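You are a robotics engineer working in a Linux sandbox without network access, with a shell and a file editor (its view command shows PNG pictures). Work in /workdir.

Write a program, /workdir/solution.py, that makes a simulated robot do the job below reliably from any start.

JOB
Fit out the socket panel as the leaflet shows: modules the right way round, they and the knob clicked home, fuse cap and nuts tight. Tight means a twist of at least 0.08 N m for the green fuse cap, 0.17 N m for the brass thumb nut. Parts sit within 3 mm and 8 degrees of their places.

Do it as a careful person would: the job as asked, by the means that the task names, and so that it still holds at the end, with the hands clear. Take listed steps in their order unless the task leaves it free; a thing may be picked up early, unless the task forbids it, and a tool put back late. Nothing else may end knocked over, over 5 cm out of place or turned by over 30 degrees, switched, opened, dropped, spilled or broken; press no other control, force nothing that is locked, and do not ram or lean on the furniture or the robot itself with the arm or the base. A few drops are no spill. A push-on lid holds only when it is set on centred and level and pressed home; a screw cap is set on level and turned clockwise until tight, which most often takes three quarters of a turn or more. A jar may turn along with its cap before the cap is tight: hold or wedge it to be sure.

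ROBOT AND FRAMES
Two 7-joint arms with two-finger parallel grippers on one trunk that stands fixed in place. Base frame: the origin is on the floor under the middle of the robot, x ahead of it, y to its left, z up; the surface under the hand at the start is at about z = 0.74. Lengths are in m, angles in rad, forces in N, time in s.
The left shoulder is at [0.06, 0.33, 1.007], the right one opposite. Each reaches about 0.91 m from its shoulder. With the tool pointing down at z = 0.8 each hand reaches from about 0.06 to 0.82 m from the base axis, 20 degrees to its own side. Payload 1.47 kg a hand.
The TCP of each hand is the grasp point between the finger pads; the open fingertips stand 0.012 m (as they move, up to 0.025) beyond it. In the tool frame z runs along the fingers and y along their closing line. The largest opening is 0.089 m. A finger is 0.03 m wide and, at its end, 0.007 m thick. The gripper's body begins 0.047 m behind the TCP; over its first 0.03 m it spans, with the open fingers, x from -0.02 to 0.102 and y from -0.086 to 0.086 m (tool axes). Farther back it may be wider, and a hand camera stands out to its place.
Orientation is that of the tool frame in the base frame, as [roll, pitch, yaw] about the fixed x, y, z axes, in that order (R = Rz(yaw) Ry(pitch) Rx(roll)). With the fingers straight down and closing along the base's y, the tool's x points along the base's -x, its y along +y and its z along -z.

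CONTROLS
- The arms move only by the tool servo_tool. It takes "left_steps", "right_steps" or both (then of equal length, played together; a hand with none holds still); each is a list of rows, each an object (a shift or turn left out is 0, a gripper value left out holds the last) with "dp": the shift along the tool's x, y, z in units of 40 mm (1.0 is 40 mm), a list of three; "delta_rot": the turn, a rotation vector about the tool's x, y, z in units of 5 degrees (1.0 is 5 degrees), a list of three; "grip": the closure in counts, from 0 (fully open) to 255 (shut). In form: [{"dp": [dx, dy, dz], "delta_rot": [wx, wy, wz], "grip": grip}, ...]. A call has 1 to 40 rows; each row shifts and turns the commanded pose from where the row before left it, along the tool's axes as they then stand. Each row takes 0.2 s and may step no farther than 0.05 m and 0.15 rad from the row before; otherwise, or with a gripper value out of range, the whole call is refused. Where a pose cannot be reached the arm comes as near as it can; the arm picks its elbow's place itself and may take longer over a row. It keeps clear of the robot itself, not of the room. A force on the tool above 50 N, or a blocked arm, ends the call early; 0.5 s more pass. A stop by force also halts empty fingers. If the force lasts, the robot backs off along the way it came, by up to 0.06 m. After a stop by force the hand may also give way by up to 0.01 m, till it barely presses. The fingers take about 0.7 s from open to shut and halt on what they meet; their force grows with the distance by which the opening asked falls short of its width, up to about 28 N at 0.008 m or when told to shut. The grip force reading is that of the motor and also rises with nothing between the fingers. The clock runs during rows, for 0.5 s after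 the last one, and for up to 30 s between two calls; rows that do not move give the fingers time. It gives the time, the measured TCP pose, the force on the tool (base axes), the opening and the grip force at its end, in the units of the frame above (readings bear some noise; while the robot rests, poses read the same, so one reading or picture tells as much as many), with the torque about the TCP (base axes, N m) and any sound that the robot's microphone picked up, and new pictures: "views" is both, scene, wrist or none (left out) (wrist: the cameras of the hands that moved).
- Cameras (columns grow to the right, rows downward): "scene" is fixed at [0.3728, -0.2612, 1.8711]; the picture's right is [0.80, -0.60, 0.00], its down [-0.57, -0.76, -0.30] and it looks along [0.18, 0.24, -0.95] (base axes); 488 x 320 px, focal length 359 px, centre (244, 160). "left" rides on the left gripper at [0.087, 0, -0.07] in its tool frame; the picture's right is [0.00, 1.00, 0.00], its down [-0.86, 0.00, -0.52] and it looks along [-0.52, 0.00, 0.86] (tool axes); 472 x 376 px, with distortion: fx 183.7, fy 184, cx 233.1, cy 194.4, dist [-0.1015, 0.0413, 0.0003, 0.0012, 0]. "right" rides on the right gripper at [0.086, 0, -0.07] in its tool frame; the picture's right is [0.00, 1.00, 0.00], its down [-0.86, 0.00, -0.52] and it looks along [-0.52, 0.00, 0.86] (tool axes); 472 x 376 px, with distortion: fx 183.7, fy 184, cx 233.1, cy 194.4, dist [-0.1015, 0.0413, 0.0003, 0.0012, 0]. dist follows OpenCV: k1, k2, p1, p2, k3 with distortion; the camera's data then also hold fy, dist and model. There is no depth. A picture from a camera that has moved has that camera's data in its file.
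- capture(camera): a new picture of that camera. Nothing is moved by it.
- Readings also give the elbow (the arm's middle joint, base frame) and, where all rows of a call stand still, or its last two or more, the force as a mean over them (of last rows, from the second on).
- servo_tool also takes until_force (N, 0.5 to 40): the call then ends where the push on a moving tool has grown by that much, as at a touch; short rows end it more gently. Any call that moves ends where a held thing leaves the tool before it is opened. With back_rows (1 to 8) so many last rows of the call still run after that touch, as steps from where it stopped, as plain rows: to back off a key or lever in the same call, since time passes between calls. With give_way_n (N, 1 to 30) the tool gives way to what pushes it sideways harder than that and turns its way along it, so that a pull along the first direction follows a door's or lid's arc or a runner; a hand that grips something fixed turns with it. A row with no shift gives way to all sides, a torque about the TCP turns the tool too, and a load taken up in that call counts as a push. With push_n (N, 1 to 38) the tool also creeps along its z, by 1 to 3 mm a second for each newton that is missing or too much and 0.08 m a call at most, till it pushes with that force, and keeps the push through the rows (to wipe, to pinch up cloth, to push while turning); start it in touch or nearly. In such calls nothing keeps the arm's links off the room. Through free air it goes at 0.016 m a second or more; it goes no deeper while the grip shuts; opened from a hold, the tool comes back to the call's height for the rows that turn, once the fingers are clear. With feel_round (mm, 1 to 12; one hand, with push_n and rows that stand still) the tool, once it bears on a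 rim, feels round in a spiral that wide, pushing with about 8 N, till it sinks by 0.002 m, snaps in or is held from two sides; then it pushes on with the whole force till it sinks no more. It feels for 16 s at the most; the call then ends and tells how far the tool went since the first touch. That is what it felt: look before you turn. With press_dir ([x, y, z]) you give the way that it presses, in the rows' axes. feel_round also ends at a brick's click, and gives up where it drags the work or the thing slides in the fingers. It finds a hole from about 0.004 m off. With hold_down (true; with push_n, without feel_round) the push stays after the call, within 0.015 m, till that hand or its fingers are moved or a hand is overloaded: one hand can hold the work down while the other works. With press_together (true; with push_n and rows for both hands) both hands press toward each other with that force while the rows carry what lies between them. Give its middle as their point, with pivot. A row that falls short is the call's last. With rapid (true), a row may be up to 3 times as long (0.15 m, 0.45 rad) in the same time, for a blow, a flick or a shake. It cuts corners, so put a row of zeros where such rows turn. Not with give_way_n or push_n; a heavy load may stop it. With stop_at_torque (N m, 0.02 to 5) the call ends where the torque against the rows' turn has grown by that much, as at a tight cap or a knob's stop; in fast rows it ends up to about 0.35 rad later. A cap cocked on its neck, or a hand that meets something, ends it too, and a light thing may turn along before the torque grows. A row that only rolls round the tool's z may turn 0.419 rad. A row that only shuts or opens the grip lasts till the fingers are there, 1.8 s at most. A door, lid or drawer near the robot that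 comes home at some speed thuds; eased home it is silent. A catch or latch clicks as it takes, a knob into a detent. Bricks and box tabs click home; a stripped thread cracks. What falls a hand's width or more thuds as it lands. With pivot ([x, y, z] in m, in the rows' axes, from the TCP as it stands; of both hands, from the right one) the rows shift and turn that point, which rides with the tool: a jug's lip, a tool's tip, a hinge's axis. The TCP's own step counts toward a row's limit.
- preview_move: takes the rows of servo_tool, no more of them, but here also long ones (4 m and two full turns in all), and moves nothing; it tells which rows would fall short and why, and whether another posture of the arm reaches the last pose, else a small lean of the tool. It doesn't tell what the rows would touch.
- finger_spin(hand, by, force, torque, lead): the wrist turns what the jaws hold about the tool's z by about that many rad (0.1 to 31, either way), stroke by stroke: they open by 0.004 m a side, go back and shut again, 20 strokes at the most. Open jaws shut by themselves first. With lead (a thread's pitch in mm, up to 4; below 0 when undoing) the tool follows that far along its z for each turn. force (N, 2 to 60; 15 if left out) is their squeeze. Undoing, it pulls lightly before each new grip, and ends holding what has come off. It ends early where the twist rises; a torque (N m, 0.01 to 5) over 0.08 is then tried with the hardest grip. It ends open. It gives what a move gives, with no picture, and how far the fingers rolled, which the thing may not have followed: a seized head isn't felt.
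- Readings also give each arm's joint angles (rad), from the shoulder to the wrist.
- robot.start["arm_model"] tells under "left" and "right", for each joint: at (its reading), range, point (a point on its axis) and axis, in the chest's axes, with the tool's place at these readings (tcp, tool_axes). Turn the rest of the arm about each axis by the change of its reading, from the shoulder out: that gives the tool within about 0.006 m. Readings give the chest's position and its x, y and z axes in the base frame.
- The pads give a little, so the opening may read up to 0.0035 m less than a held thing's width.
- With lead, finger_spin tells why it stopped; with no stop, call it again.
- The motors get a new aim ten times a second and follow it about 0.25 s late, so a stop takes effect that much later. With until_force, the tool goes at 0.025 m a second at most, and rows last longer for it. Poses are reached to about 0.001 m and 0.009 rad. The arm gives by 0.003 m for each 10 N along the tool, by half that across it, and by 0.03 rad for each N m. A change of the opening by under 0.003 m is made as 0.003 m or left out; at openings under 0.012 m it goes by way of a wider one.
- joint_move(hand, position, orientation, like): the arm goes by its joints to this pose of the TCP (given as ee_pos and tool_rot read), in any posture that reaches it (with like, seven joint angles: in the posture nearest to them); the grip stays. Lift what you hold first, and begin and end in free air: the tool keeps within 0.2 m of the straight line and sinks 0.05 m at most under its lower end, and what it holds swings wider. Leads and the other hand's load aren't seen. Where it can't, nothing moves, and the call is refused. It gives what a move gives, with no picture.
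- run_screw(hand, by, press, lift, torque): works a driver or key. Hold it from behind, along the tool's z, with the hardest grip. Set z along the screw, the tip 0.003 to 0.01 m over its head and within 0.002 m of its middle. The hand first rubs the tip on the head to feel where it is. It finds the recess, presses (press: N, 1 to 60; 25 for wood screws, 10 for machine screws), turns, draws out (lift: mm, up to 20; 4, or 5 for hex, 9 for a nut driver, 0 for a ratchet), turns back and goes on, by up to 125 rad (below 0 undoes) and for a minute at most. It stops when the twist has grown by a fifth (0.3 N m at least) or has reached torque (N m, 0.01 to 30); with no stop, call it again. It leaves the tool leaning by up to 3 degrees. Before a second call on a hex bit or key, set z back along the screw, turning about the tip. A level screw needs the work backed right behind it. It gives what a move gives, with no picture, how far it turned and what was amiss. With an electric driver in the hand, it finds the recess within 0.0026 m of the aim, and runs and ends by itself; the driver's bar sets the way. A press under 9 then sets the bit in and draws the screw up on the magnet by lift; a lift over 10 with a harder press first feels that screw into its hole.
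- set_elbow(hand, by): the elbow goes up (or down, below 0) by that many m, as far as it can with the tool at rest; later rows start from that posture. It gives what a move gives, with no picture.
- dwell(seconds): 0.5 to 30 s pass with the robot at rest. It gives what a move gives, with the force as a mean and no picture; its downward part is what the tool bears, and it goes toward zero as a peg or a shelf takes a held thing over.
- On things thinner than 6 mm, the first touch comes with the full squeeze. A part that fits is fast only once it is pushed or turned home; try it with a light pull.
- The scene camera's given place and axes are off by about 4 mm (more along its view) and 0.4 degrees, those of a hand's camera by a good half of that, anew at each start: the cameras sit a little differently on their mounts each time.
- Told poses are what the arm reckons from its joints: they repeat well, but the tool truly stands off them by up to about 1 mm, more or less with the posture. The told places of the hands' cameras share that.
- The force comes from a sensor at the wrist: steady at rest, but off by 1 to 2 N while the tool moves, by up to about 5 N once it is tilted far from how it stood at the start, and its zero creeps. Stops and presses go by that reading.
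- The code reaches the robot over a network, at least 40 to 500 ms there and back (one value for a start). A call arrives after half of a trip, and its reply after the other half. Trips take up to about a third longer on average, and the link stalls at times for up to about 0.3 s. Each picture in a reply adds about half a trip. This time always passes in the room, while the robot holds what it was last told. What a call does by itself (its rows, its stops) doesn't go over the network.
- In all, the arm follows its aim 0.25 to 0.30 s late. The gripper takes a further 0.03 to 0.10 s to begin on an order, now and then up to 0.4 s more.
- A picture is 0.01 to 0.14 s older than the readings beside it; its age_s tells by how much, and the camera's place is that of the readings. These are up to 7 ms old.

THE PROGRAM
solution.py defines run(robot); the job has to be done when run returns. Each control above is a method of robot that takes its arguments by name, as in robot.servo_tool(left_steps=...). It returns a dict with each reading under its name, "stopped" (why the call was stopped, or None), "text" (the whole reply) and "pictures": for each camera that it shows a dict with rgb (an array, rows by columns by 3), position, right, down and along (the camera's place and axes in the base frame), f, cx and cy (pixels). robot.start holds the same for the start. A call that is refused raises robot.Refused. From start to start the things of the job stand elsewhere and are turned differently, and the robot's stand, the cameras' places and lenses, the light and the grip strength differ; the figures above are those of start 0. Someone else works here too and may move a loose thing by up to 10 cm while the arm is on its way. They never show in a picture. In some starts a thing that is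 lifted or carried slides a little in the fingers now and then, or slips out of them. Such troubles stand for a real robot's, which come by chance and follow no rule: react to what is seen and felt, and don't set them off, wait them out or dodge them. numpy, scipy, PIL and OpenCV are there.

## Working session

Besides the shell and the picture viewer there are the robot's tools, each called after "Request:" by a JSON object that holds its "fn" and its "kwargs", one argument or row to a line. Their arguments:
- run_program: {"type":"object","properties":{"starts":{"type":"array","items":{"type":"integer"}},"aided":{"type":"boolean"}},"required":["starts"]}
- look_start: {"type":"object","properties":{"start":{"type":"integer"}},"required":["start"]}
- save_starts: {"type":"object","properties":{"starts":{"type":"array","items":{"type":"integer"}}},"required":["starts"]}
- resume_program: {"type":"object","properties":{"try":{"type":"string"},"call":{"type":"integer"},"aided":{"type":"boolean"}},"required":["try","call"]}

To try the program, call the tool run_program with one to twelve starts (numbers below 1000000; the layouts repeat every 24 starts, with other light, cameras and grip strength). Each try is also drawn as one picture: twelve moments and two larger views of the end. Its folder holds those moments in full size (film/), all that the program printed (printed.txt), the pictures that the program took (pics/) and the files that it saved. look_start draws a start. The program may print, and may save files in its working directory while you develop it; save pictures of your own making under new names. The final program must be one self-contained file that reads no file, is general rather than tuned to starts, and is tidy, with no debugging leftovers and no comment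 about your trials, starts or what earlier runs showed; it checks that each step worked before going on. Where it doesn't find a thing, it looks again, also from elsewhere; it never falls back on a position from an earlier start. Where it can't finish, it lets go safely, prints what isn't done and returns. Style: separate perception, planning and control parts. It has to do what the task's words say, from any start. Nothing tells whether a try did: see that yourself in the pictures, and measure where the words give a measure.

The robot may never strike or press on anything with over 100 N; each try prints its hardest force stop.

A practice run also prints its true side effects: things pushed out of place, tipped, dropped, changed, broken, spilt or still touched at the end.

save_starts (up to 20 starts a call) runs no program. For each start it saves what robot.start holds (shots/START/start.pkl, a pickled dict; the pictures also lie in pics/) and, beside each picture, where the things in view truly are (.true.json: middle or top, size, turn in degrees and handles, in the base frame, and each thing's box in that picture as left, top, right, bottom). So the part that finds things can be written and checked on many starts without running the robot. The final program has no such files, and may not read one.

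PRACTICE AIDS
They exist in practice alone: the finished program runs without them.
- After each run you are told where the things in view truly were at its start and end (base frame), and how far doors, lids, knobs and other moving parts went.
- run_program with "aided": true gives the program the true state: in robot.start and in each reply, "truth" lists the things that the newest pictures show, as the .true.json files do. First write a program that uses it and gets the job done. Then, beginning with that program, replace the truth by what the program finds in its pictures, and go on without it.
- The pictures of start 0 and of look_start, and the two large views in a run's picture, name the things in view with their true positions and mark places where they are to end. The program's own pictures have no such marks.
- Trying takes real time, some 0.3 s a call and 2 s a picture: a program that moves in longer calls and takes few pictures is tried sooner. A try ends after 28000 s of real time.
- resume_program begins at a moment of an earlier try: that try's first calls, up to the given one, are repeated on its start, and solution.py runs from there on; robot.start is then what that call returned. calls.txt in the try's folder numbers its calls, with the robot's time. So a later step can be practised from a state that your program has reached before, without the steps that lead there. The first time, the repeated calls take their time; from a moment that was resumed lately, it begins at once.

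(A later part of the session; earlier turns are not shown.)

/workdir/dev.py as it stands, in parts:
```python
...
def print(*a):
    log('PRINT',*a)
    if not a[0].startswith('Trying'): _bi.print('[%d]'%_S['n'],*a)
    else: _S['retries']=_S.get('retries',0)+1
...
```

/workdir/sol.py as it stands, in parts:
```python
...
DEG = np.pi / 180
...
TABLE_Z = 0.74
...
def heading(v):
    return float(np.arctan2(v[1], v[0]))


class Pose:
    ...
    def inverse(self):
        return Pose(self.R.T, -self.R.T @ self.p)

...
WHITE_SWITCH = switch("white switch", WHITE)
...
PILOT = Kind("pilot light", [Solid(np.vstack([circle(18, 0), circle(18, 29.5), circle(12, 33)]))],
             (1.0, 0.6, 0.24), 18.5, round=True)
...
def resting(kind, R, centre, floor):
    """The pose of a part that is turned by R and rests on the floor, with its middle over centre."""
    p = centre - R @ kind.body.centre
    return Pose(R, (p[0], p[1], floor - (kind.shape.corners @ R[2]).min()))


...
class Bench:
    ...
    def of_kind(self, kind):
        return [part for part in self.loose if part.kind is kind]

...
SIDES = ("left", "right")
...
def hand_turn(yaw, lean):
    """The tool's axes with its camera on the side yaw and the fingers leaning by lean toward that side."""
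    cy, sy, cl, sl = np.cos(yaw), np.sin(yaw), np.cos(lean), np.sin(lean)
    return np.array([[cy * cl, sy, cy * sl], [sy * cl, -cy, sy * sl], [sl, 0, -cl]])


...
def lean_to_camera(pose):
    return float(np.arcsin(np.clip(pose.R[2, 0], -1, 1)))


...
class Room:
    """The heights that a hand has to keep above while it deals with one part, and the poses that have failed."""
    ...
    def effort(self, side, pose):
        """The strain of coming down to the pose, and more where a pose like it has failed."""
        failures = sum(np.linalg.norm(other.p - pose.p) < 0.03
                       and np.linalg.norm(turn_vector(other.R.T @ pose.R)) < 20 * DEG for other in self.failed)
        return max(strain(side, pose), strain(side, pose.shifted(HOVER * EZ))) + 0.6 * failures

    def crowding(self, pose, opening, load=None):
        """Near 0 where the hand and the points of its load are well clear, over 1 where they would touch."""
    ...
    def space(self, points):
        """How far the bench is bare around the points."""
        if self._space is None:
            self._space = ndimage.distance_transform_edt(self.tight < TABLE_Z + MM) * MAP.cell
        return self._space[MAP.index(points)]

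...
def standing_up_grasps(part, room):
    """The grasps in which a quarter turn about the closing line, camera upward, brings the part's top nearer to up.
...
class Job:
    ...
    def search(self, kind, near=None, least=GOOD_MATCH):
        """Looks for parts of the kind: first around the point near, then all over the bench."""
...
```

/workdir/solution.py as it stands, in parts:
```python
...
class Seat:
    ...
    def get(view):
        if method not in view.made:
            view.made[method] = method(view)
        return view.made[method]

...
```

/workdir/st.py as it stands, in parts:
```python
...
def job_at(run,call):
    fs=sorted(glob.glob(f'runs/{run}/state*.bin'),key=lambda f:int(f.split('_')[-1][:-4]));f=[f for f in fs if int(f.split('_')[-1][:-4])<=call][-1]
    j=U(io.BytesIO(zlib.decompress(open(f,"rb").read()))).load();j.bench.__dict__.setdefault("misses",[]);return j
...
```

View /workdir/v/sheet2.png

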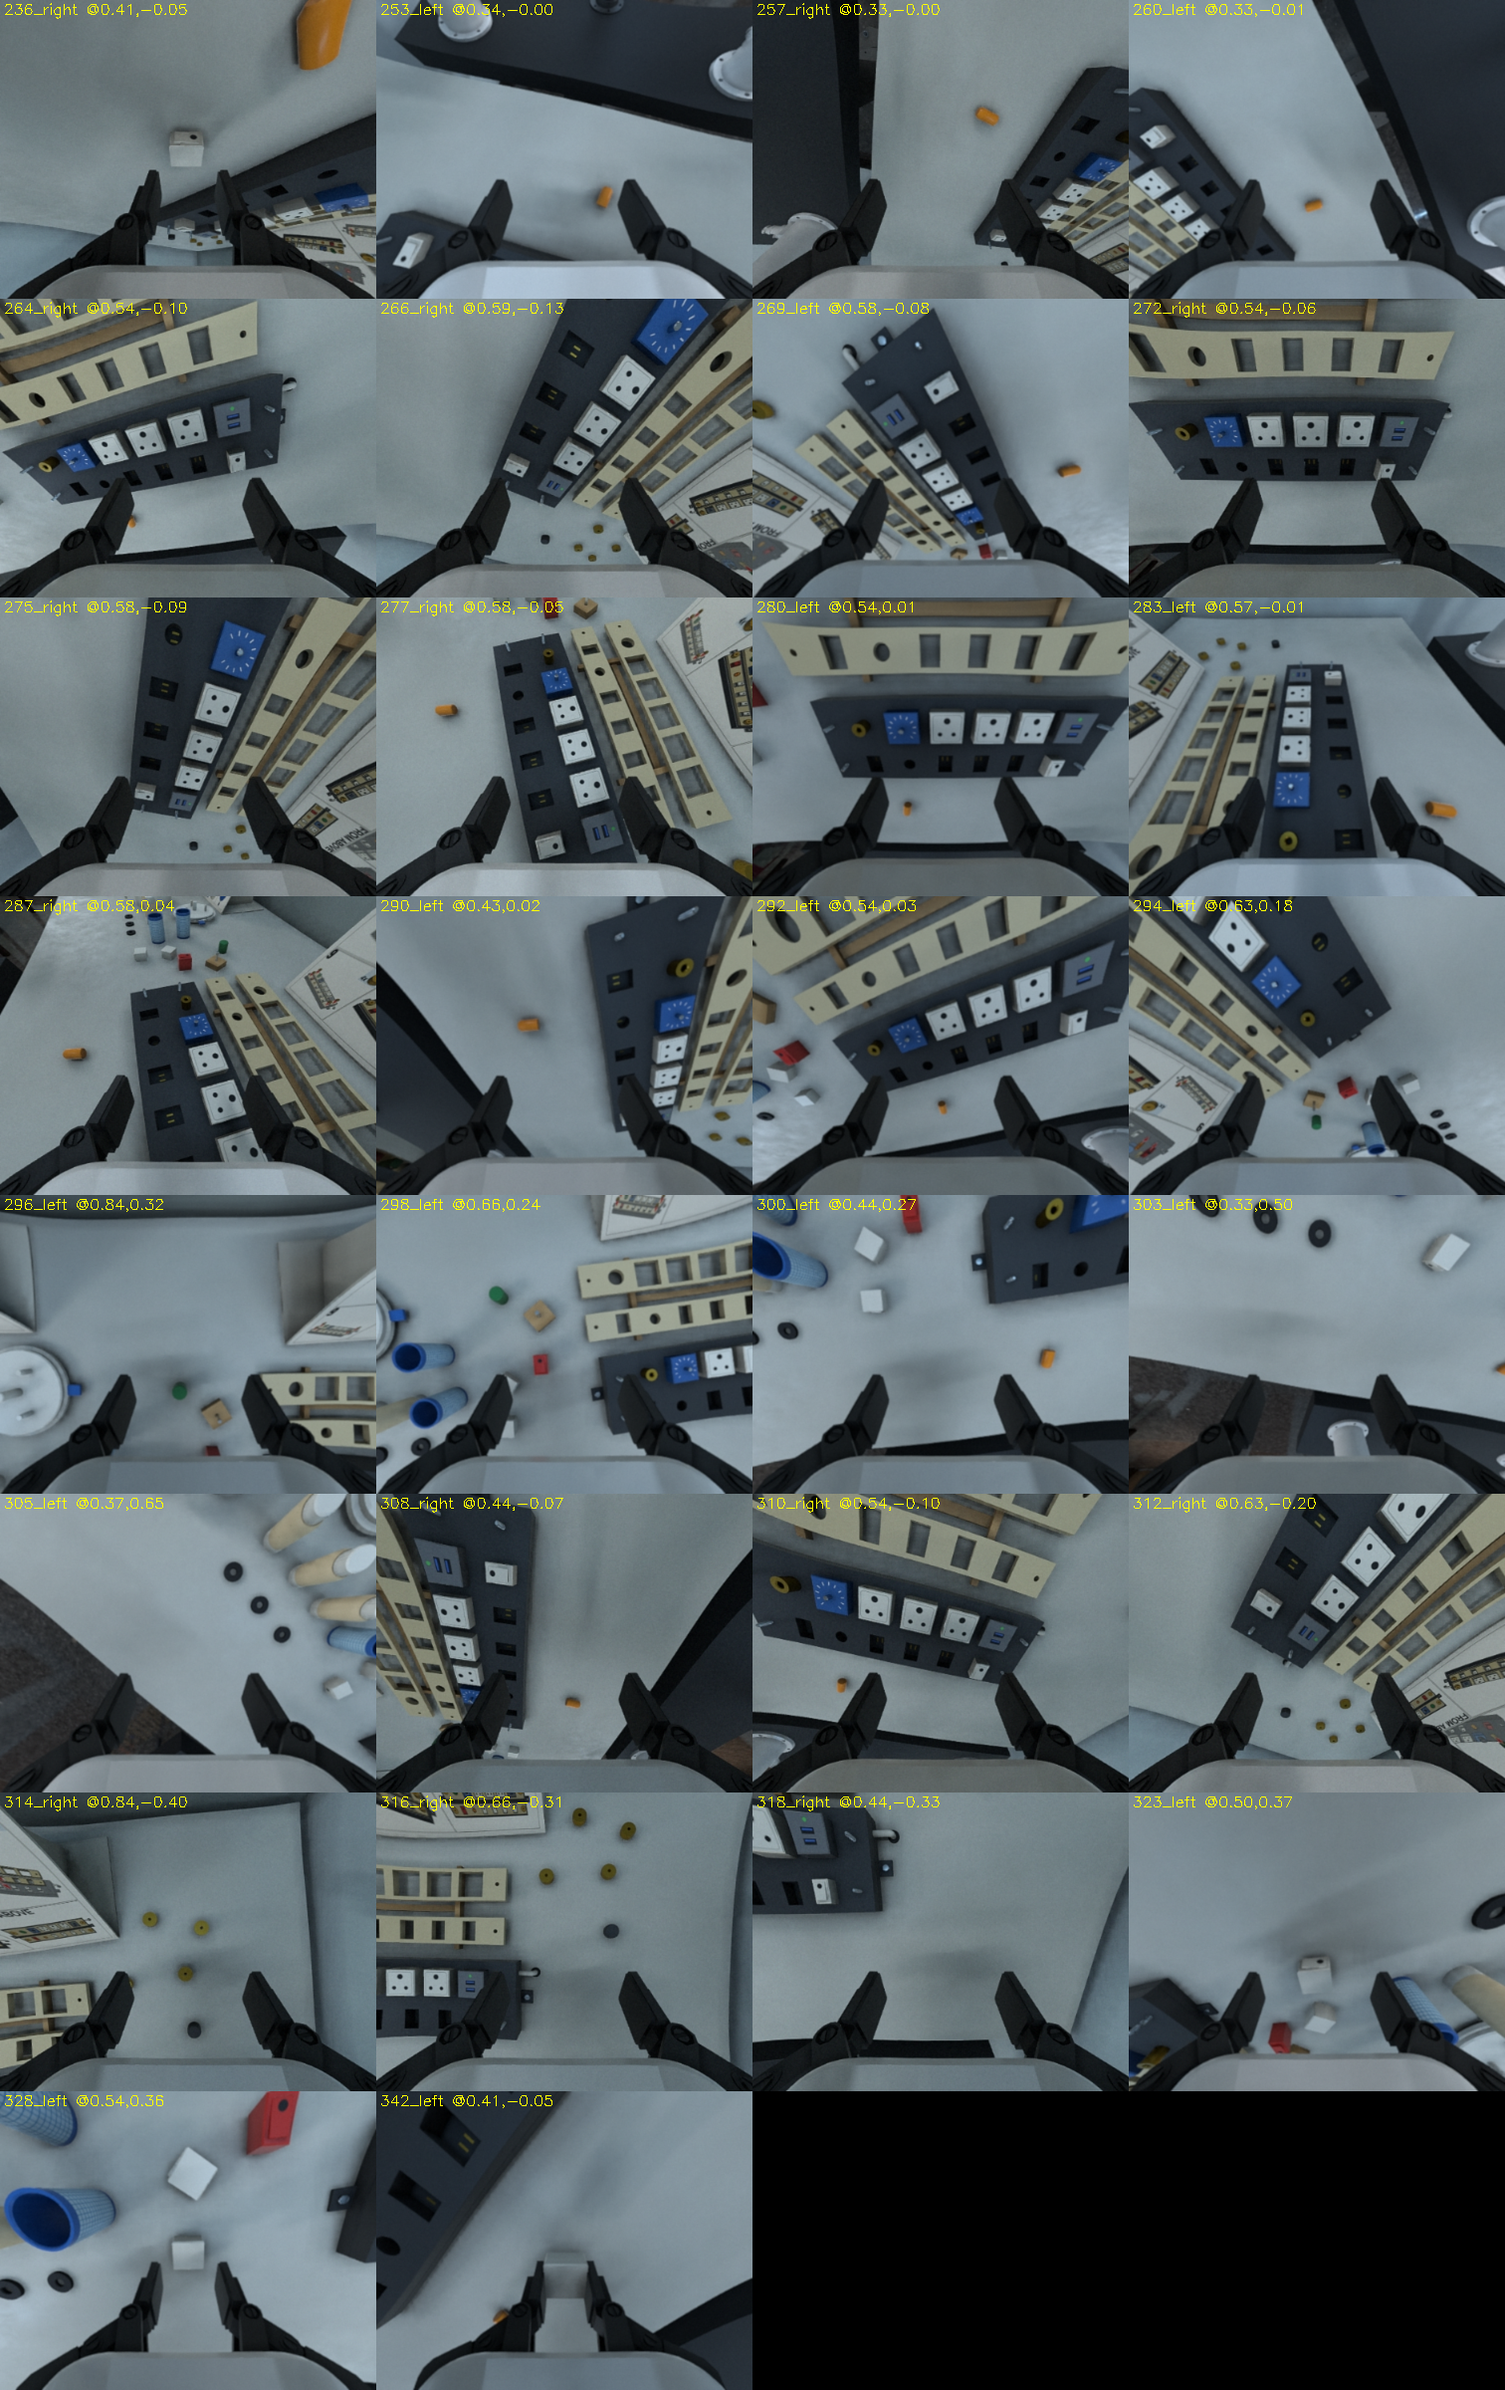

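```bash
cd /workdir && sed -n '205,245p' runs/048_start168/calls.txt | awk '{printf "%s | ", $0} NR%4==0{print ""}'; echo; cat dev.py; cat build.sh; cat src/17_hand.py | head -50; sed -n 1,40p src/10_head.py
```

```text
205 349.6 s servo_tool | 206 350.9 s servo_tool | 207 351.9 s servo_tool | 208 353.0 s servo_tool | 
209 354.1 s joint_move | 210 355.3 s joint_move | 211 356.6 s joint_move | 212 357.9 s joint_move | 
213 359.3 s joint_move | 214 360.4 s servo_tool | 215 363.7 s joint_move | 216 365.5 s servo_tool | 
217 369.2 s joint_move | 218 369.3 s capture | 219 373.2 s joint_move | 220 374.8 s servo_tool | 
221 377.5 s joint_move | 222 377.7 s capture | 223 380.7 s joint_move | 224 383.3 s joint_move | 
225 383.4 s capture | 226 395.0 s joint_move | 227 397.9 s joint_move | 228 398.1 s capture | 
229 401.8 s joint_move | 230 401.9 s capture | 231 404.9 s joint_move | 232 407.7 s joint_move | 
233 407.9 s capture | 234 412.2 s joint_move | 235 414.4 s joint_move | 236 414.6 s capture | 
237 417.7 s joint_move | 238 417.9 s capture | 239 420.3 s joint_move | 240 420.5 s capture | 
241 425.3 s joint_move | 242 427.8 s joint_move | 243 428.0 s capture | 244 432.3 s joint_move | 
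245 433.4 s servo_tool | 


# ---------------- development hooks ----------------
DEV=dict(go_on=True)
import time as _time, pickle as _pickle, traceback as _tb, builtins as _bi
np.set_printoptions(precision=1,suppress=True,linewidth=200)
_L=open('log.txt','w');_S=dict(n=0,clock=0,truth=[],views=0,t0=_time.time(),elbow=9,job=None)
def log(*a): _bi.print('[%d %.0fs]'%(_S['n'],_S['clock']),*a,file=_L,flush=True)
def print(*a):
    log('PRINT',*a)
    if not a[0].startswith('Trying'): _bi.print('[%d]'%_S['n'],*a)
    else: _S['retries']=_S.get('retries',0)+1
def fp(q): return '(%.1f %.1f %.1f tw%.0f ln%.0f)'%(*(q.p*1000),yaw_of(q)/DEG,np.arcsin(np.clip(q.R[2,0],-1,1))/DEG)
def dp(a,b): return 'd%s r%s'%((a.p-b.p)*1000,(turn_vector(a.R@b.R.T)/DEG).round(2).tolist())
class _Robot:
    def __init__(s,r): s._r=r;s.start=r.start;s.Refused=r.Refused
    def __getattr__(s,name):
        def call(**k):
            try: o=getattr(s._r,name)(**k)
            except s.Refused as e:
                log('REFUSED',name,e,np.degrees(k.get('like',[])).round());raise
            if name=='joint_move' and np.abs(np.array(o[k['hand']+'_joint angles'])-k['like']).max()>.15: log('POSTURE-DIFF',np.degrees(k['like']).round())
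            _S['n']+=1;_S['clock']=o.get('clock',_S['clock'])
            if o.get('truth'): _S['truth']=o['truth']
            if 'right_elbow' in o and o['right_elbow'][0]>.12: _S['elbow']=min(_S['elbow'],o['right_elbow'][1])
            side=k.get('hand') or k.get('camera') or ('left' if 'left_steps' in k else 'right')
            ex=[l for l in o['text'].split('\n') if l and not l.startswith(('left_','right_','chest','clock','left joints','right joints','hardest','stops so far'))];ex=[l.split('; the commanded')[0].replace('the force on the tool changed by as much as was asked','TOUCH').replace('it sank and bears again, or is held from two sides','SANK').replace('tool went since the first touch','went') for l in ex]
            if name!='capture':
                log('   ',name[:5],side[0],len(k.get(side+'_steps',[])),{a:b for a,b in k.items() if 'steps' not in a and a not in('hand','like','orientation','position')} or '','p',np.array(o[side+'_ee_pos'])*1000,'F',np.array(o[side+'_ft_force']),*(['Tz',o[side+'_ft_torque'][2],'G',o[side+'_grip_force']] if 'stop_at_torque' in k else []),'w%.1f'%(o[side+'_gripper_width']*1000),'q',np.round(np.degrees(o[side+'_joint angles'])).astype(int),ex or '')
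            return o
        return call
def _wrap(owner,name,after=None,before=None):
    f=owner[name] if isinstance(owner,dict) else getattr(owner,name)
    def g(*a,**k):
        c=before(*a,**k) if before else None
        r=f(*a,**k)
        if after: after(r,c,*a,**k)
        return r
    if isinstance(owner,dict): owner[name]=g
    else: setattr(owner,name,g)
def _true(c):
    T=[t for t in _S['truth'] if np.linalg.norm(np.array(t['centre'])-c)<.02]
    if not T: return ''
    t=min(T,key=lambda t:np.linalg.norm(np.array(t['centre'])-c));return 'TRUE-err %s yaw %s tilt %s foot %s'%((c-t['centre'])*1000,t['yaw'],t['tilt'],t['foot_top_z'][0])
def _save(r,c,arm):
    r.id=_S['views'];_S['views']+=1;job=_S['job'];log('  view',r.id,arm.side)
    _pickle.dump(dict(pic=dict(rgb=(r.image//128).astype(np.uint8),position=r.told.p,right=r.told.R[:,0],down=r.told.R[:,1],along=r.told.R[:,2],f=r.focal[0],fy=r.focal[1],cx=r.middle[0]+.5,cy=r.middle[1]+.5,dist=r.dist),p=r.tool.p,R=r.tool.R,w=arm.opening,mount=arm.mount,cam=arm.side,truth=_S['truth'],
        panel=job.bench and (job.bench.panel.R,job.bench.panel.p),loose=job.bench and [(p.kind.name,p.pose.R,p.pose.p) for p in job.bench.loose],done=len(job.done)),open('v%03d.pkl'%r.id,'wb'))
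_wrap(Arm,'look',_save)
_wrap(Job,'__init__',lambda r,c,s,robot:_S.update(job=s))
_wrap(Job,'fill',before=lambda s,seat:log('=====',seat,'real %.0f'%(_time.time()-_S['t0'])))
_wrap(Job,'survey',lambda r,c,s:log('SURVEY',s.bench.panel.p*1000,[(a.mount[:3]*1000,a.mount[3:]/DEG) for a in s.arms.values()],len(s.bench.loose),[(p.kind.name,'%.2f'%p.match+('' if p.sure else 'u')+('' if p.upright else 'L'),int(p.centre[0]*100),int(p.centre[1]*100)) for p in s.bench.loose]))
_wrap(Job,'search',lambda r,c,s,kind,near=None,**k:log('SEARCHED',kind.name,s.bench.fuse_in_stand if kind is FUSE else '',[('%.2f'%p.match,'P'*p.perched,p.centre*1000,_true(p.pose(kind.shape.centre))) for p in s.bench.of_kind(kind)]))
G=globals()
_wrap(Bench,'perches',lambda r,c,s,kind,views,near:log('PERCHES',[('%.2f'%p.match,(p.centre*1000).round()) for p in r[:4]]))
_wrap(G,'examine_perched',lambda r,c,kind,place,views:log('PERCHED %.2f'%r.match,r.centre*1000,'tilt %.0f'%(angle_between(r.pose.R[:,2],EZ)/DEG),_true(r.pose(kind.shape.centre))))
_wrap(G,'plan_move',lambda m,c,part,*a:m and log('PLAN',m.grasp.side,fp(part.pose*m.grasp.hold),'w%.0f/%.0f'%(m.grasp.width*1000,m.grasp.opening*1000),'askew' if m.grasp.askew else '','->',m.end and fp(m.end*m.grasp.hold),'SEATS' if m.seats else 'relay','%.2f'%m.cost))
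_wrap(G,'find_again',lambda r,c,part,view,*a:log('AGAIN',r,'%.2f/%.2f'%(edge_match(part.kind.body,part.pose,[view]),colour_match(part.kind,part.pose,[view])),dp(part.pose,c),_true(part.pose(part.kind.shape.centre))),lambda part,view,*a:part.pose)
_wrap(G,'orient',lambda r,c,part:_S['job'].bench and part in _S['job'].bench.loose and log('ORIENT',part.sure,part.pose.R[:,2],part.pose.R[:,0]))
_wrap(G,'find_held',lambda r,c,kind,e,view:log('HELD %.2f'%edge_match(kind.shape,r,[view]),'tool d',view.tool.R.T@(r(kind.body.centre)-e(kind.body.centre))*1000,'r',view.tool.R.T@turn_vector(r.R@e.R.T)/DEG,_true(r(kind.shape.centre))))
_wrap(Bench,'locate_panel',lambda r,c,s,view,near,*a:log('PANEL',(r(near)-s.panel(near))*1000,'%.2f'%(turn_vector(r.R@s.panel.R.T)[2]/DEG)))
_wrap(Arm,'trim',lambda r,c,s,goal,*a,**k:log('TRIM',c,'->',dp(s.pose,goal)),lambda s,goal,*a,**k:dp(s.pose,goal))
_wrap(Job,'stroke',lambda r,c,s,part,grasp,seat,turned,*a:log('STROKE %.2f +%.2f'%(turned,r[0]),r[1]))
_wrap(Job,'offer',lambda r,c,s,part,grasp,*a:log('OFFERED',dp(s.arms[grasp.side].pose,r)))
import io as _io,zlib as _z,base64 as _b64
_NAMED={k:v for k,v in G.items() if isinstance(v,(Kind,Shape))};_NAMED.update({'seat%d'%i:s for i,s in enumerate(LEAFLET)});_NAMED['standbody']=FUSE_STAND.body
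_IDS={id(v):k for k,v in _NAMED.items()}
class _P(_pickle.Pickler):
    def persistent_id(s,o):
        if id(o) in _IDS: return _IDS[id(o)]
        if isinstance(o,_Robot): return 'robot'
        if isinstance(o,View): return 'view'
        if isinstance(o,type) and G.get(o.__name__) is o: return 'class:'+o.__name__
class _U(_pickle.Unpickler):
    def persistent_load(s,k): return s.robot if k=='robot' else None if k=='view' else G[k[6:]] if k.startswith('class:') else _NAMED[k]
def _keep(job):
    f=_io.BytesIO();_P(f,2).dump(job);open('state%02d_%d.bin'%(len(job.done),_S['n']),'wb').write(_z.compress(f.getvalue()))
_fill=Job.fill
def _fill2(s,seat):
    if seat in s.done: return
    try: _keep(s)
    except Exception as e: log('keep failed',repr(e))
    try: _fill(s,seat)
    except GivenUp as e:
        if not DEV.get('go_on'): raise
        print('SKIP',e);_S['skips']=_S.get('skips',0)+1
        if _S['skips']>1: raise
        try: s.recover([])
        except Exception as e: print('recover failed',e)
Job.fill=_fill2
_run=run
def _resume(blob,n):
    def init(s,robot):
        u=_U(_io.BytesIO(_z.decompress(_b64.b64decode(blob))));u.robot=robot;s.__dict__.update(u.load().__dict__);_S.update(job=s,n=n)
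        for p in s.bench.loose: p.views=[]
        s.random=np.random.default_rng(0)
    Job.__init__=init;Job.survey=lambda s:None
def run(robot):
    try: _run(_Robot(robot))
    except Exception: print(_tb.format_exc()[-900:])
    _bi.print('done',len(_S['job'].done),'calls',_S['n'],'views',_S['views'],'clock',_S['clock'],'real %.0f'%(_time.time()-_S['t0']),'elbow y',_S['elbow'],'retries',_S.get('retries'))
#!/bin/sh
cd /workdir; cat src/*.py > sol.py; cp sol.py solution.py
[ "$1" = dev ] && cat dev.py >> solution.py
exit 0


FULL_OPENING = 0.0887


def fingertip(opening):
    """How far the fingertips stand beyond the TCP at this opening."""
    return float(np.interp(opening / MM, [0, 10, 30, 40, 51, 61, 75, 89],
                           [24.5, 25.4, 25.3, 24.3, 23.0, 21.4, 17.4, 12.4])) * MM


def made_once_per(step):
    """Makes a function of the opening that is worked out once for each whole step of it."""
    def decorate(function):
        known = cache(function)
        return lambda opening: known(round(opening / step) * step)

    return decorate


@made_once_per(0.5 * MM)
def finger_solids(opening):
    """The fingers, with the ribs on their backs, and then their two links, in the tool's frame."""
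    gap, tip = opening / 2 / MM, fingertip(opening) / MM
    fingers = [block(width, thick, tip - back, tip - front, 0, side * (gap + thick / 2)) for side in (-1, 1)
               for width, thick, back, front in ((30, 7, 18, 0), (12, 14, 18, 9), (30, 14, 42, 18))]
    links = [[rectangle(32, 20, tip - 42, 0, side * (gap + 10)), rectangle(40, 50, -47, 0, side * 40)]
             for side in (-1, 1)]
    return fingers + [Solid(np.vstack(link)) for link in links]


@made_once_per(MM)
def finger_points(opening):
    solids = finger_solids(opening)
    fingers = Shape(solids[:-2], spacing=5 * MM)
    return np.vstack([fingers.points] + [solid.corners for solid in solids])


HAND_BODY = surface_points([block(44, 172, -77, -47), block(48, 56, -100, -47, 82), block(80, 130, -150, -77),
                            cylinder(100, -300, -150)], 22 * MM)
"""Fits out the socket panel as its leaflet shows.

The file has five parts: the shapes of the things, perception, planning, control, and the job itself.
Lengths are in metres. A thing's own frame has its origin in the middle of its foot and z up; on the
panel, x points to the row of wide bays and y to the end with the fuse holder. The mark of a module
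lies on its own +x side, so a fitted module has the axes of the panel.
"""
import copy
from dataclasses import dataclass, field
from functools import cache

import cv2
import numpy as np
from scipy import ndimage
from scipy.optimize import least_squares
from scipy.sparse.csgraph import dijkstra
from scipy.spatial import ConvexHull
from scipy.spatial.transform import Rotation

MM = 0.001
DEG = np.pi / 180
EX, EY, EZ = np.eye(3)
TABLE_Z = 0.74


# ======================================================================================================
# Geometry and shapes
# ======================================================================================================

def unit(v):
    v = np.asarray(v, float)
    return v / np.maximum(np.linalg.norm(v, axis=-1, keepdims=True), 1e-12)


def wrap(angle):
    return (angle + np.pi) % (2 * np.pi) - np.pi


def turn(vector):
    """The rotation matrix of a rotation vector."""
```

```bash
cd /workdir && cat > probe.py <<'E'


def run(robot):
    s=robot.start
    print({k:s[k] for k in s if k.startswith('right_') or k in('stopped','heard','clock')})
    for i in range(3):
        for cam in ('scene','right'):
            o=robot.capture(camera=cam)
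            print(o.get('clock'),cam,o.get('heard'),[(t['name'],t['centre'],t.get('tilt')) for t in o.get('truth',[]) if 'white switch' in t['name'] and t['centre'][0]<.45])
        o=robot.dwell(seconds=0.5);print(o.get('heard'))
E
./build.sh; cat probe.py >> solution.py
```

```text
(no output)
```

Request:
{"fn": "resume_program", "kwargs": {
  "try": "048_start168",
  "call": 213,
  "aided": true
}}

```text
start 168: the program ran to its end; ended at 364 s after 9 calls; force stops 0; side effects: none; picture: runs/050_start168/film.png
truly, at the start (base frame, m): white cartridge fuse middle [0.719, 0.272, 0.76], turned 122.0 degrees; narrow cover plate middle [0.682, -0.01, 0.756], turned -90.0 degrees; wide cover plate middle [0.762, -0.01, 0.756], turned -90.0 degrees; white socket module middle [0.443, -0.286, 0.756], turned -91.0 degrees; white socket module middle [0.586, -0.395, 0.756], turned -94.0 degrees; white socket module middle [0.613, -0.328, 0.756], turned -126.0 degrees; grey charger module middle [0.624, -0.466, 0.756], turned -134.0 degrees; blue timer module middle [0.685, -0.307, 0.761], turned -82.0 degrees; white switch module middle [0.454, 0.239, 0.757], turned -102.0 degrees; white switch module middle [0.532, 0.363, 0.751], turned 172.0 degrees; white switch module middle [0.584, 0.215, 0.751], turned 62.0 degrees; white switch module middle [0.61, 0.349, 0.751], turned 48.0 degrees; red switch module middle [0.637, 0.28, 0.757], turned -94.0 degrees; amber pilot light middle [0.388, 0.081, 0.749], turned 170.0 degrees; black timer knob middle [0.685, -0.397, 0.748], turned 81.0 degrees; green fuse cap middle [0.765, 0.337, 0.754], turned 122.0 degrees
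truly, at the end (base frame, m): narrow cover plate middle [0.682, -0.01, 0.756], turned -90.0 degrees; wide cover plate middle [0.762, -0.01, 0.756], turned -90.0 degrees; white socket module middle [0.596, -0.001, 0.77], turned -90.0 degrees; white socket module middle [0.596, -0.115, 0.77], turned -90.0 degrees; white socket module middle [0.596, -0.058, 0.771], turned -90.0 degrees; grey charger module middle [0.596, -0.172, 0.77], turned -90.0 degrees; blue timer module middle [0.596, 0.056, 0.775], turned -90.0 degrees; white switch module middle [0.529, -0.172, 0.772], turned -90.0 degrees; white switch module middle [0.532, 0.363, 0.751], turned 172.0 degrees; white switch module middle [0.19, -0.111, 0.062], turned -170.0 degrees; white switch module middle [0.61, 0.349, 0.751], turned 48.0 degrees; red switch module middle [0.637, 0.28, 0.757], turned -94.0 degrees; amber pilot light middle [0.388, 0.081, 0.749], turned 170.0 degrees; black timer knob middle [0.685, -0.397, 0.748], turned 81.0 degrees; green fuse cap middle [0.765, 0.337, 0.754], turned 122.0 degrees; brass thumb nut middle [0.779, -0.283, 0.746], turned 20.0 degrees
{'stopped': 'stopped (right hand): the held thing left the tool; the commanded pose is now the measured one', 'clock': 359.3, 'right_ee_pos': [0.3449, -0.0199, 0.8235], 'right_tool_rot': [-2.679, -0.803, 1.621], 'right_ft_force': [1.3, -0.3, 1.0], 'right_ft_torque': [-0.03, 0.08, 0.02], 'right_gripper_width': 0.0, 'right_grip_force': 22.6, 'right_joint angles': [0.394, 0.281, 0.044, 2.299, 1.005, 1.112, -2.114], 'right_elbow': [0.181, -0.2771, 1.2741]}
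None scene None [('white switch module', [0.141, -0.05, 0.136], 35)]
None right None [('white switch module', [0.192, -0.116, 0.065], 73)]
None
None scene None [('white switch module', [0.19, -0.111, 0.062], 90)]
None right None [('white switch module', [0.19, -0.111, 0.062], 90)]
None
None scene None [('white switch module', [0.19, -0.111, 0.062], 90)]
None right None [('white switch module', [0.19, -0.111, 0.062], 90)]
None
```

```bash
cd /workdir && ./build.sh; ls runs/*/log.txt | wc -l; grep -h -B3 -A22 "left the tool" runs/040_start52/log.txt | cut -c1-190 | head -40
```

```text
122
```

```bash
cd /workdir && cat > drops.py <<'E'
import glob,re,numpy as np
rows=[]
for f in sorted(glob.glob('runs/*/log.txt')):
    run=f.split('/')[1]
    if int(run[:3])<29: continue
    L=open(f).read().split('\n'); panel=None
    for i,l in enumerate(L):
        m=re.search(r'SURVEY \[\s*([-\d. ]+)\]',l)
        if m: panel=np.array(m.group(1).split(),float)
        if 'left the tool' in l and 'PRINT' not in l:
            P=lambda s:np.array(re.search(r' p \[([-\d. ]+)\]',s).group(1).split(),float)
            p=P(l); prev=[x for x in L[:i] if ' p [' in x][-1]; p0=P(prev)
            plan=[x for x in L[:i] if 'PLAN' in x]
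            if not plan: continue
            ln=re.findall(r'ln(-?\d+)',plan[-1])
            s=next((x for x in L[i:] if 'SEARCHED' in x),None)
            if not s: continue
            c=re.findall(r'array\(\[([-\d., ]+)\]\)',s)
            kind=re.search(r'SEARCHED ([a-z ]+)',s).group(1)
            if not c: print(run,kind,'none');continue
            c=np.array(c[-1].split(','),float)
            seg=p[:2]-p0[:2]; t=np.clip((c[:2]-p0[:2])@seg/max(seg@seg,1e-6),0,1); d=c[:2]-p0[:2]-t*seg
            rows.append((np.linalg.norm(d),run,kind.strip(),l.split()[2],ln,p0.round().astype(int).tolist(),p.round().astype(int).tolist(),d.round().astype(int).tolist(),int(c[0]-(panel[0] if panel is not None else 560)+340)))
rows.sort(key=lambda r:-r[0])
print(len(rows),np.percentile([r[0] for r in rows],[50,75,90,95]).round())
for r in rows[:28]: print('%.0f'%r[0],*r[1:])
print(sorted(r[-1] for r in rows)[:12])
E
python3 drops.py
```

```text
031_start38 timer   noneTraceback (most recent call last):
  File "/workdir/drops.py", line 12, in <module>
    p=P(l); prev=[x for x in L[:i] if ' p [' in x][-1]; p0=P(prev)
  File "/workdir/drops.py", line 11, in <lambda>
    P=lambda s:np.array(re.search(r' p \[([-\d. ]+)\]',s).group(1).split(),float)
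                        ^^^^^^^^^^^^^^^^^^^^^^^^^^^^^^^^^^^^^^^
AttributeError: 'NoneType' object has no attribute 'group'
```

```bash
cd /workdir && sed -i "s/if 'left the tool' in l and 'PRINT' not in l:/if 'left the tool' in l and ' p [' in l:/" drops.py && python3 drops.py
```

```text
031_start38 timer   none
72 [19. 33. 46. 64.]
141 031_start38 red switch joint ['-18', '72'] [359, 50, 822] [352, -22, 824] [-95, -104] 34
98 047_start161 white switch joint ['-18', '72'] [348, 18, 824] [348, 19, 824] [-26, -94] 99
92 032_start63 red switch joint ['-18', '72'] [358, 88, 823] [353, 16, 828] [-78, -47] 51
82 039_start88 white switch joint ['0', '0'] [400, -80, 829] [408, -150, 829] [-75, -34] 110
50 038_start50 thumb nut servo ['-5', '72'] [661, -339, 818] [661, -339, 818] [29, 41] 467
49 039_start88 pilot light joint ['-18', '72'] [349, -21, 820] [344, -19, 813] [-42, -26] 79
47 029_start32 thumb nut joint ['0', '-0'] [710, -185, 813] [644, -218, 814] [-35, -31] 386
46 030_start42 red switch joint ['-0', '-0'] [387, 46, 829] [403, 70, 829] [-33, -32] 131
46 039_start32 thumb nut servo ['-5', '72'] [345, -12, 798] [346, -12, 802] [4, 46] 126
37 032_start50 thumb nut joint ['20', '20'] [612, -406, 816] [546, -373, 817] [-36, -9] 286
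37 039_start50 white switch joint ['-18', '72'] [438, 175, 822] [419, 131, 823] [-26, -26] 169
36 039_start32 thumb nut joint ['-0', '-0'] [402, 1, 814] [406, 72, 813] [17, 32] 200
36 039_start32 thumb nut servo ['-0', '-0'] [406, 72, 813] [406, 72, 813] [17, 32] 200
36 038_start50 thumb nut servo ['0', '-0'] [343, 2, 798] [343, 2, 802] [-24, 27] 97
35 039_start32 pilot light servo ['-18', '72'] [348, 21, 810] [348, 21, 796] [-8, -34] 116
34 032_start38 thumb nut servo ['0', '-0'] [403, 2, 798] [403, 1, 802] [-31, -14] 149
34 029_start31 thumb nut servo ['50', '50'] [844, -215, 798] [845, -215, 804] [34, -5] 657
33 029_start32 thumb nut joint ['10', '10'] [764, -330, 814] [691, -304, 814] [-11, -31] 461
33 030_start37 white switch joint ['0', '-0'] [409, 238, 829] [426, 169, 830] [-32, -8] 158
32 029_start32 white switch joint ['-18', '72'] [482, 382, 819] [446, 311, 820] [21, -25] 244
32 029_start36 thumb nut servo ['20', '20'] [784, -204, 801] [785, -204, 802] [-32, -1] 530
32 038_start50 thumb nut joint ['-5', '72'] [713, -325, 813] [661, -339, 818] [-8, 31] 467
31 029_start31 thumb nut joint ['-0', '0'] [402, 1, 814] [408, -75, 814] [-10, -29] 175
30 030_start42 thumb nut joint ['10', '10'] [788, -244, 815] [721, -280, 815] [-23, -20] 476
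30 039_start90 thumb nut joint ['10', '10'] [722, -280, 814] [650, -299, 814] [-11, -28] 417
29 039_start32 thumb nut joint ['0', '-0'] [348, 34, 813] [361, 101, 814] [9, 28] 147
29 039_start32 thumb nut servo ['0', '-0'] [361, 101, 814] [361, 100, 814] [9, 28] 147
28 032_start38 white switch joint ['-18', '72'] [395, 3, 815] [379, -4, 818] [6, -27] 163
[34, 51, 79, 97, 99, 104, 108, 110, 116, 126, 126, 126]
```

```bash
cd /workdir && cat st.py | head -30; cat tcarry.py | head -50; python3 - <<'E'
import glob,re,numpy as np,collections
C=collections.Counter()
for f in sorted(glob.glob('runs/0[34]*/log.txt')):
    T=open(f).read(); m=re.search(r'SURVEY \[\s*([-\d. ]+)\]',T)
    if not m: continue
    panel=np.array(m.group(1).split(),float)
    for m in re.finditer(r'PLAN (\w+) .* -> \(([-\d.]+) ([-\d.]+) ([-\d.]+) tw(-?\d+) ln(-?\d+)\) relay',T):
        x=float(m.group(2)); ln=int(m.group(6))
        C[(ln>55,int(round((x-panel[0]+340)/20)*20))]+=1
    C['panelx',round(panel[0],-1)]+=1
print(sorted(C.items(),key=str))
E
```

```text
from dbg import *
import sol,glob,io,zlib,re
G=vars(sol);NAMED={k:v for k,v in G.items() if isinstance(v,(Kind,Shape))};NAMED.update({'seat%d'%i:s for i,s in enumerate(LEAFLET)});NAMED['standbody']=FUSE_STAND.body
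KINDS={k.name:k for k in list(PARTS)+[FUSE]}
class U(pickle.Unpickler):
    def persistent_load(s,k): return None if k in('robot','view') else G[k[6:]] if k.startswith('class:') else NAMED[k]
def job_at(run,call):
    fs=sorted(glob.glob(f'runs/{run}/state*.bin'),key=lambda f:int(f.split('_')[-1][:-4]));f=[f for f in fs if int(f.split('_')[-1][:-4])<=call][-1]
    j=U(io.BytesIO(zlib.decompress(open(f,"rb").read()))).load();j.bench.__dict__.setdefault("misses",[]);return j
def bench_at(run,call,x):
    b=job_at(run,call).bench;b.loose=[Part(KINDS[n],Pose(R,p),sure=True) for n,R,p in x['loose']];return b
def drops(run):
    L=open(f'runs/{run}/log.txt').read().split('\n')
    for i,l in enumerate(L):
        m=re.search(r'^\[(\d+) .*DROPPED (.*) at \[(.*)\]',l)
        if m:
            ids=[int(re.search(r' view (\d+)',q).group(1)) for q in L[i:i+60] if ' view ' in q][:3]
            X=[load(run,'v%03d'%k) for k in ids];b=bench_at(run,int(m.group(1)),X[0])
            yield int(m.group(1)),KINDS[m.group(2)],b,b.panel(np.array(m.group(3).split(),float)*MM),[mkview(x,x['mount']) for x in X],X[-1]['truth'],ids
def terr(part,truth):
    c=part.pose(part.kind.shape.centre);t=min(truth,key=lambda t:np.linalg.norm(t['centre']-c));return '%s %s tilt%d'%(t['name'][:12],((c-t['centre'])*1000).round(),t['tilt'])
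from st import *
import sys,time,sol,os
FB=[0];_pr=sol.plan_route
def pr(*a): FB[0]=1;return _pr(*a)
sol.plan_route=pr
ims=[]
for r in sys.argv[1:]:
    job=job_at(r,40);b=job.bench;print(r)
    h=np.maximum(b.heights(),b.clutter);im=np.dstack([np.uint8(255-np.clip((h-TABLE_Z)/0.2,0,1)**.5*200)]*3)
    for seat in LEAFLET:
        out=[]
        for k in range(4):
            part=job.next_part(seat);room=Room(b,part.stand or part);m=plan_move(part,seat,room)
            if m is None: out.append('NONE');break
            ch=job.arms[m.grasp.side].chain;a=(part.pose*m.grasp.hold).shifted(.03*EZ);g=m.end.shifted((((seat.rim-seat.foot)*MM+.016) if m.seats else .03)*EZ)*m.grasp.hold
            load=m.grasp.hold.inverse()(part.kind.skin);FB[0]=0;t0=time.time();q0=ch.posture(a)
            ro=sol.plan_carry(ch,q0,a,g,room,m.grasp.width,load);dt=time.time()-t0
            P=[a.shifted(ro[0]*EZ)]+[p for p,q in ro[1]];Q=[q0]+[q for p,q in ro[1]]
            out.append('%s ln%d>%d tw%d>%d %s dq%d%s'%(m.grasp.side[0],lean_to_camera(a)/DEG+.5,lean_to_camera(g)/DEG+.5,twist(m.grasp.side,a)/DEG,twist(m.grasp.side,g)/DEG,','.join('%d'%((p(load)[:,2].min()-TABLE_Z)*1000) for p in P),np.abs(np.diff(Q,axis=0)).max()/DEG,' FALLBACK'*FB[0]+(lambda s:' STRAIN%.0f'%s if s>3 else '')(max(strain(ch.side,p) for p in P))+(' %.1fs'%dt if dt>1.5 else '')))
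            pts=np.array([MAP.index(p.p)[::-1] for p in P],np.int32);cv2.polylines(im,[pts],False,(0,0,255) if m.seats else (255,0,0),1)
            if part.stand: part.stand=None;b.loose.append(part);b.fuse_in_stand=False
            part.pose=m.end
            if m.seats: break
        b.loose.remove(part);b.fitted.append((seat.kind,seat.pose))
        if os.environ.get('ALL') or seat.kind not in PLATES and any('FALL' in o or re.search(r'dq\d\d\d|,\d\d\d|,9\d|STR|tw6.>-57',o) for o in out): print(' ',seat.kind.name[:8],' | '.join(out))
    ims.append(im[::-1,::-1][80:480,150:800])
cv2.imwrite('v/a.png',np.hstack(ims[:2]))
[(('panelx', np.float64(560.0)), 60), ((False, 160), 14), ((False, 180), 203), ((False, 200), 1), ((False, 480), 40), ((False, 500), 1), ((True, 120), 242), ((True, 140), 9), ((True, 160), 21), ((True, 180), 1)]
```

```bash
cd /workdir && cat > t60.py <<'E'
from st import *
import sys,sol
for r,call in (('040_start52',200),('039_start88',200)):
    job=job_at(r,call);b=job.bench;print(r,len(job.done),b.panel.p)
    for kind in (WHITE_SWITCH,PILOT):
        ps=[p for p in b.of_kind(kind) if not p.upright]
        if not ps: continue
        part=ps[0];room=Room(b,part)
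        for side in SIDES:
            gs=[g for g in standing_up_grasps(part,room) if g.side==side]
            g=gs[0]; lean=min(lean_to_camera(part.pose*g.hold)+np.pi/2,72*DEG);load=g.hold.inverse()(kind.skin)
            print(' ',kind.name,side,'lean',round(lean/DEG))
            for back in (0.13,0.15,0.16,0.17,0.18,0.19,0.20,0.22):
                best=[]
                for y in np.arange(-.16,.161,.04):
                    spot=np.array([b.panel.p[0]-back,y,TABLE_Z]);sc=(max(0.075-room.space(spot),0)/0.03)**2+np.linalg.norm(spot-(b.panel.p[0]-.16,0,TABLE_Z))
                    for yaw in heading(b.panel.R[:,0])+np.arange(24)*15*DEG:
                        end=resting(kind,hand_turn(yaw,lean)@g.hold.R.T,spot,TABLE_Z);pose=end*g.hold;e=room.effort(side,pose)
                        if e<3: c=room.crowding(pose,g.width+.01,load);best.append((sc+e+c,sc,e,c,y,yaw/DEG))
                print('    %.2f'%back,np.round(min(best),2).tolist() if best else None)
E
python3 t60.py
```

```text
040_start52 6 [ 0.5623 -0.0793  0.74  ]
  white switch left lean 72
    0.13 [4.98, 2.62, 2.06, 0.3, 0.08, 45.06]
    0.15 [3.38, 3.04, 0.04, 0.3, 0.16, 270.06]
    0.16 [2.48, 2.44, 0.04, 0.0, 0.16, 270.06]
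    0.17 [1.94, 1.88, 0.05, 0.0, 0.16, 270.06]
    0.18 [1.46, 1.43, 0.03, 0.0, 0.16, 255.06]
    0.19 [1.0, 0.97, 0.04, 0.0, 0.16, 255.06]
    0.20 [0.63, 0.58, 0.05, 0.0, 0.16, 255.06]
    0.22 [0.23, 0.18, 0.05, 0.0, 0.16, 240.06]
  white switch right lean 72
    0.13 [0.45, 0.41, 0.04, 0.0, -0.16, 300.06]
    0.15 [0.57, 0.16, 0.41, 0.0, -0.16, 300.06]
    0.16 [0.95, 0.16, 0.79, 0.0, -0.16, 300.06]
    0.17 [0.18, 0.12, 0.06, 0.0, -0.12, 90.06]
    0.18 [0.19, 0.12, 0.07, 0.0, -0.12, 90.06]
    0.19 [0.2, 0.12, 0.08, 0.0, -0.12, 90.06]
    0.20 [0.06, 0.04, 0.02, 0.0, 0.0, 105.06]
    0.22 [0.08, 0.06, 0.02, 0.0, 0.0, 120.06]Traceback (most recent call last):
  File "/workdir/t60.py", line 11, in <module>
    g=gs[0]; lean=min(lean_to_camera(part.pose*g.hold)+np.pi/2,72*DEG);load=g.hold.inverse()(kind.skin)
      ~~^^^
IndexError: list index out of range
```

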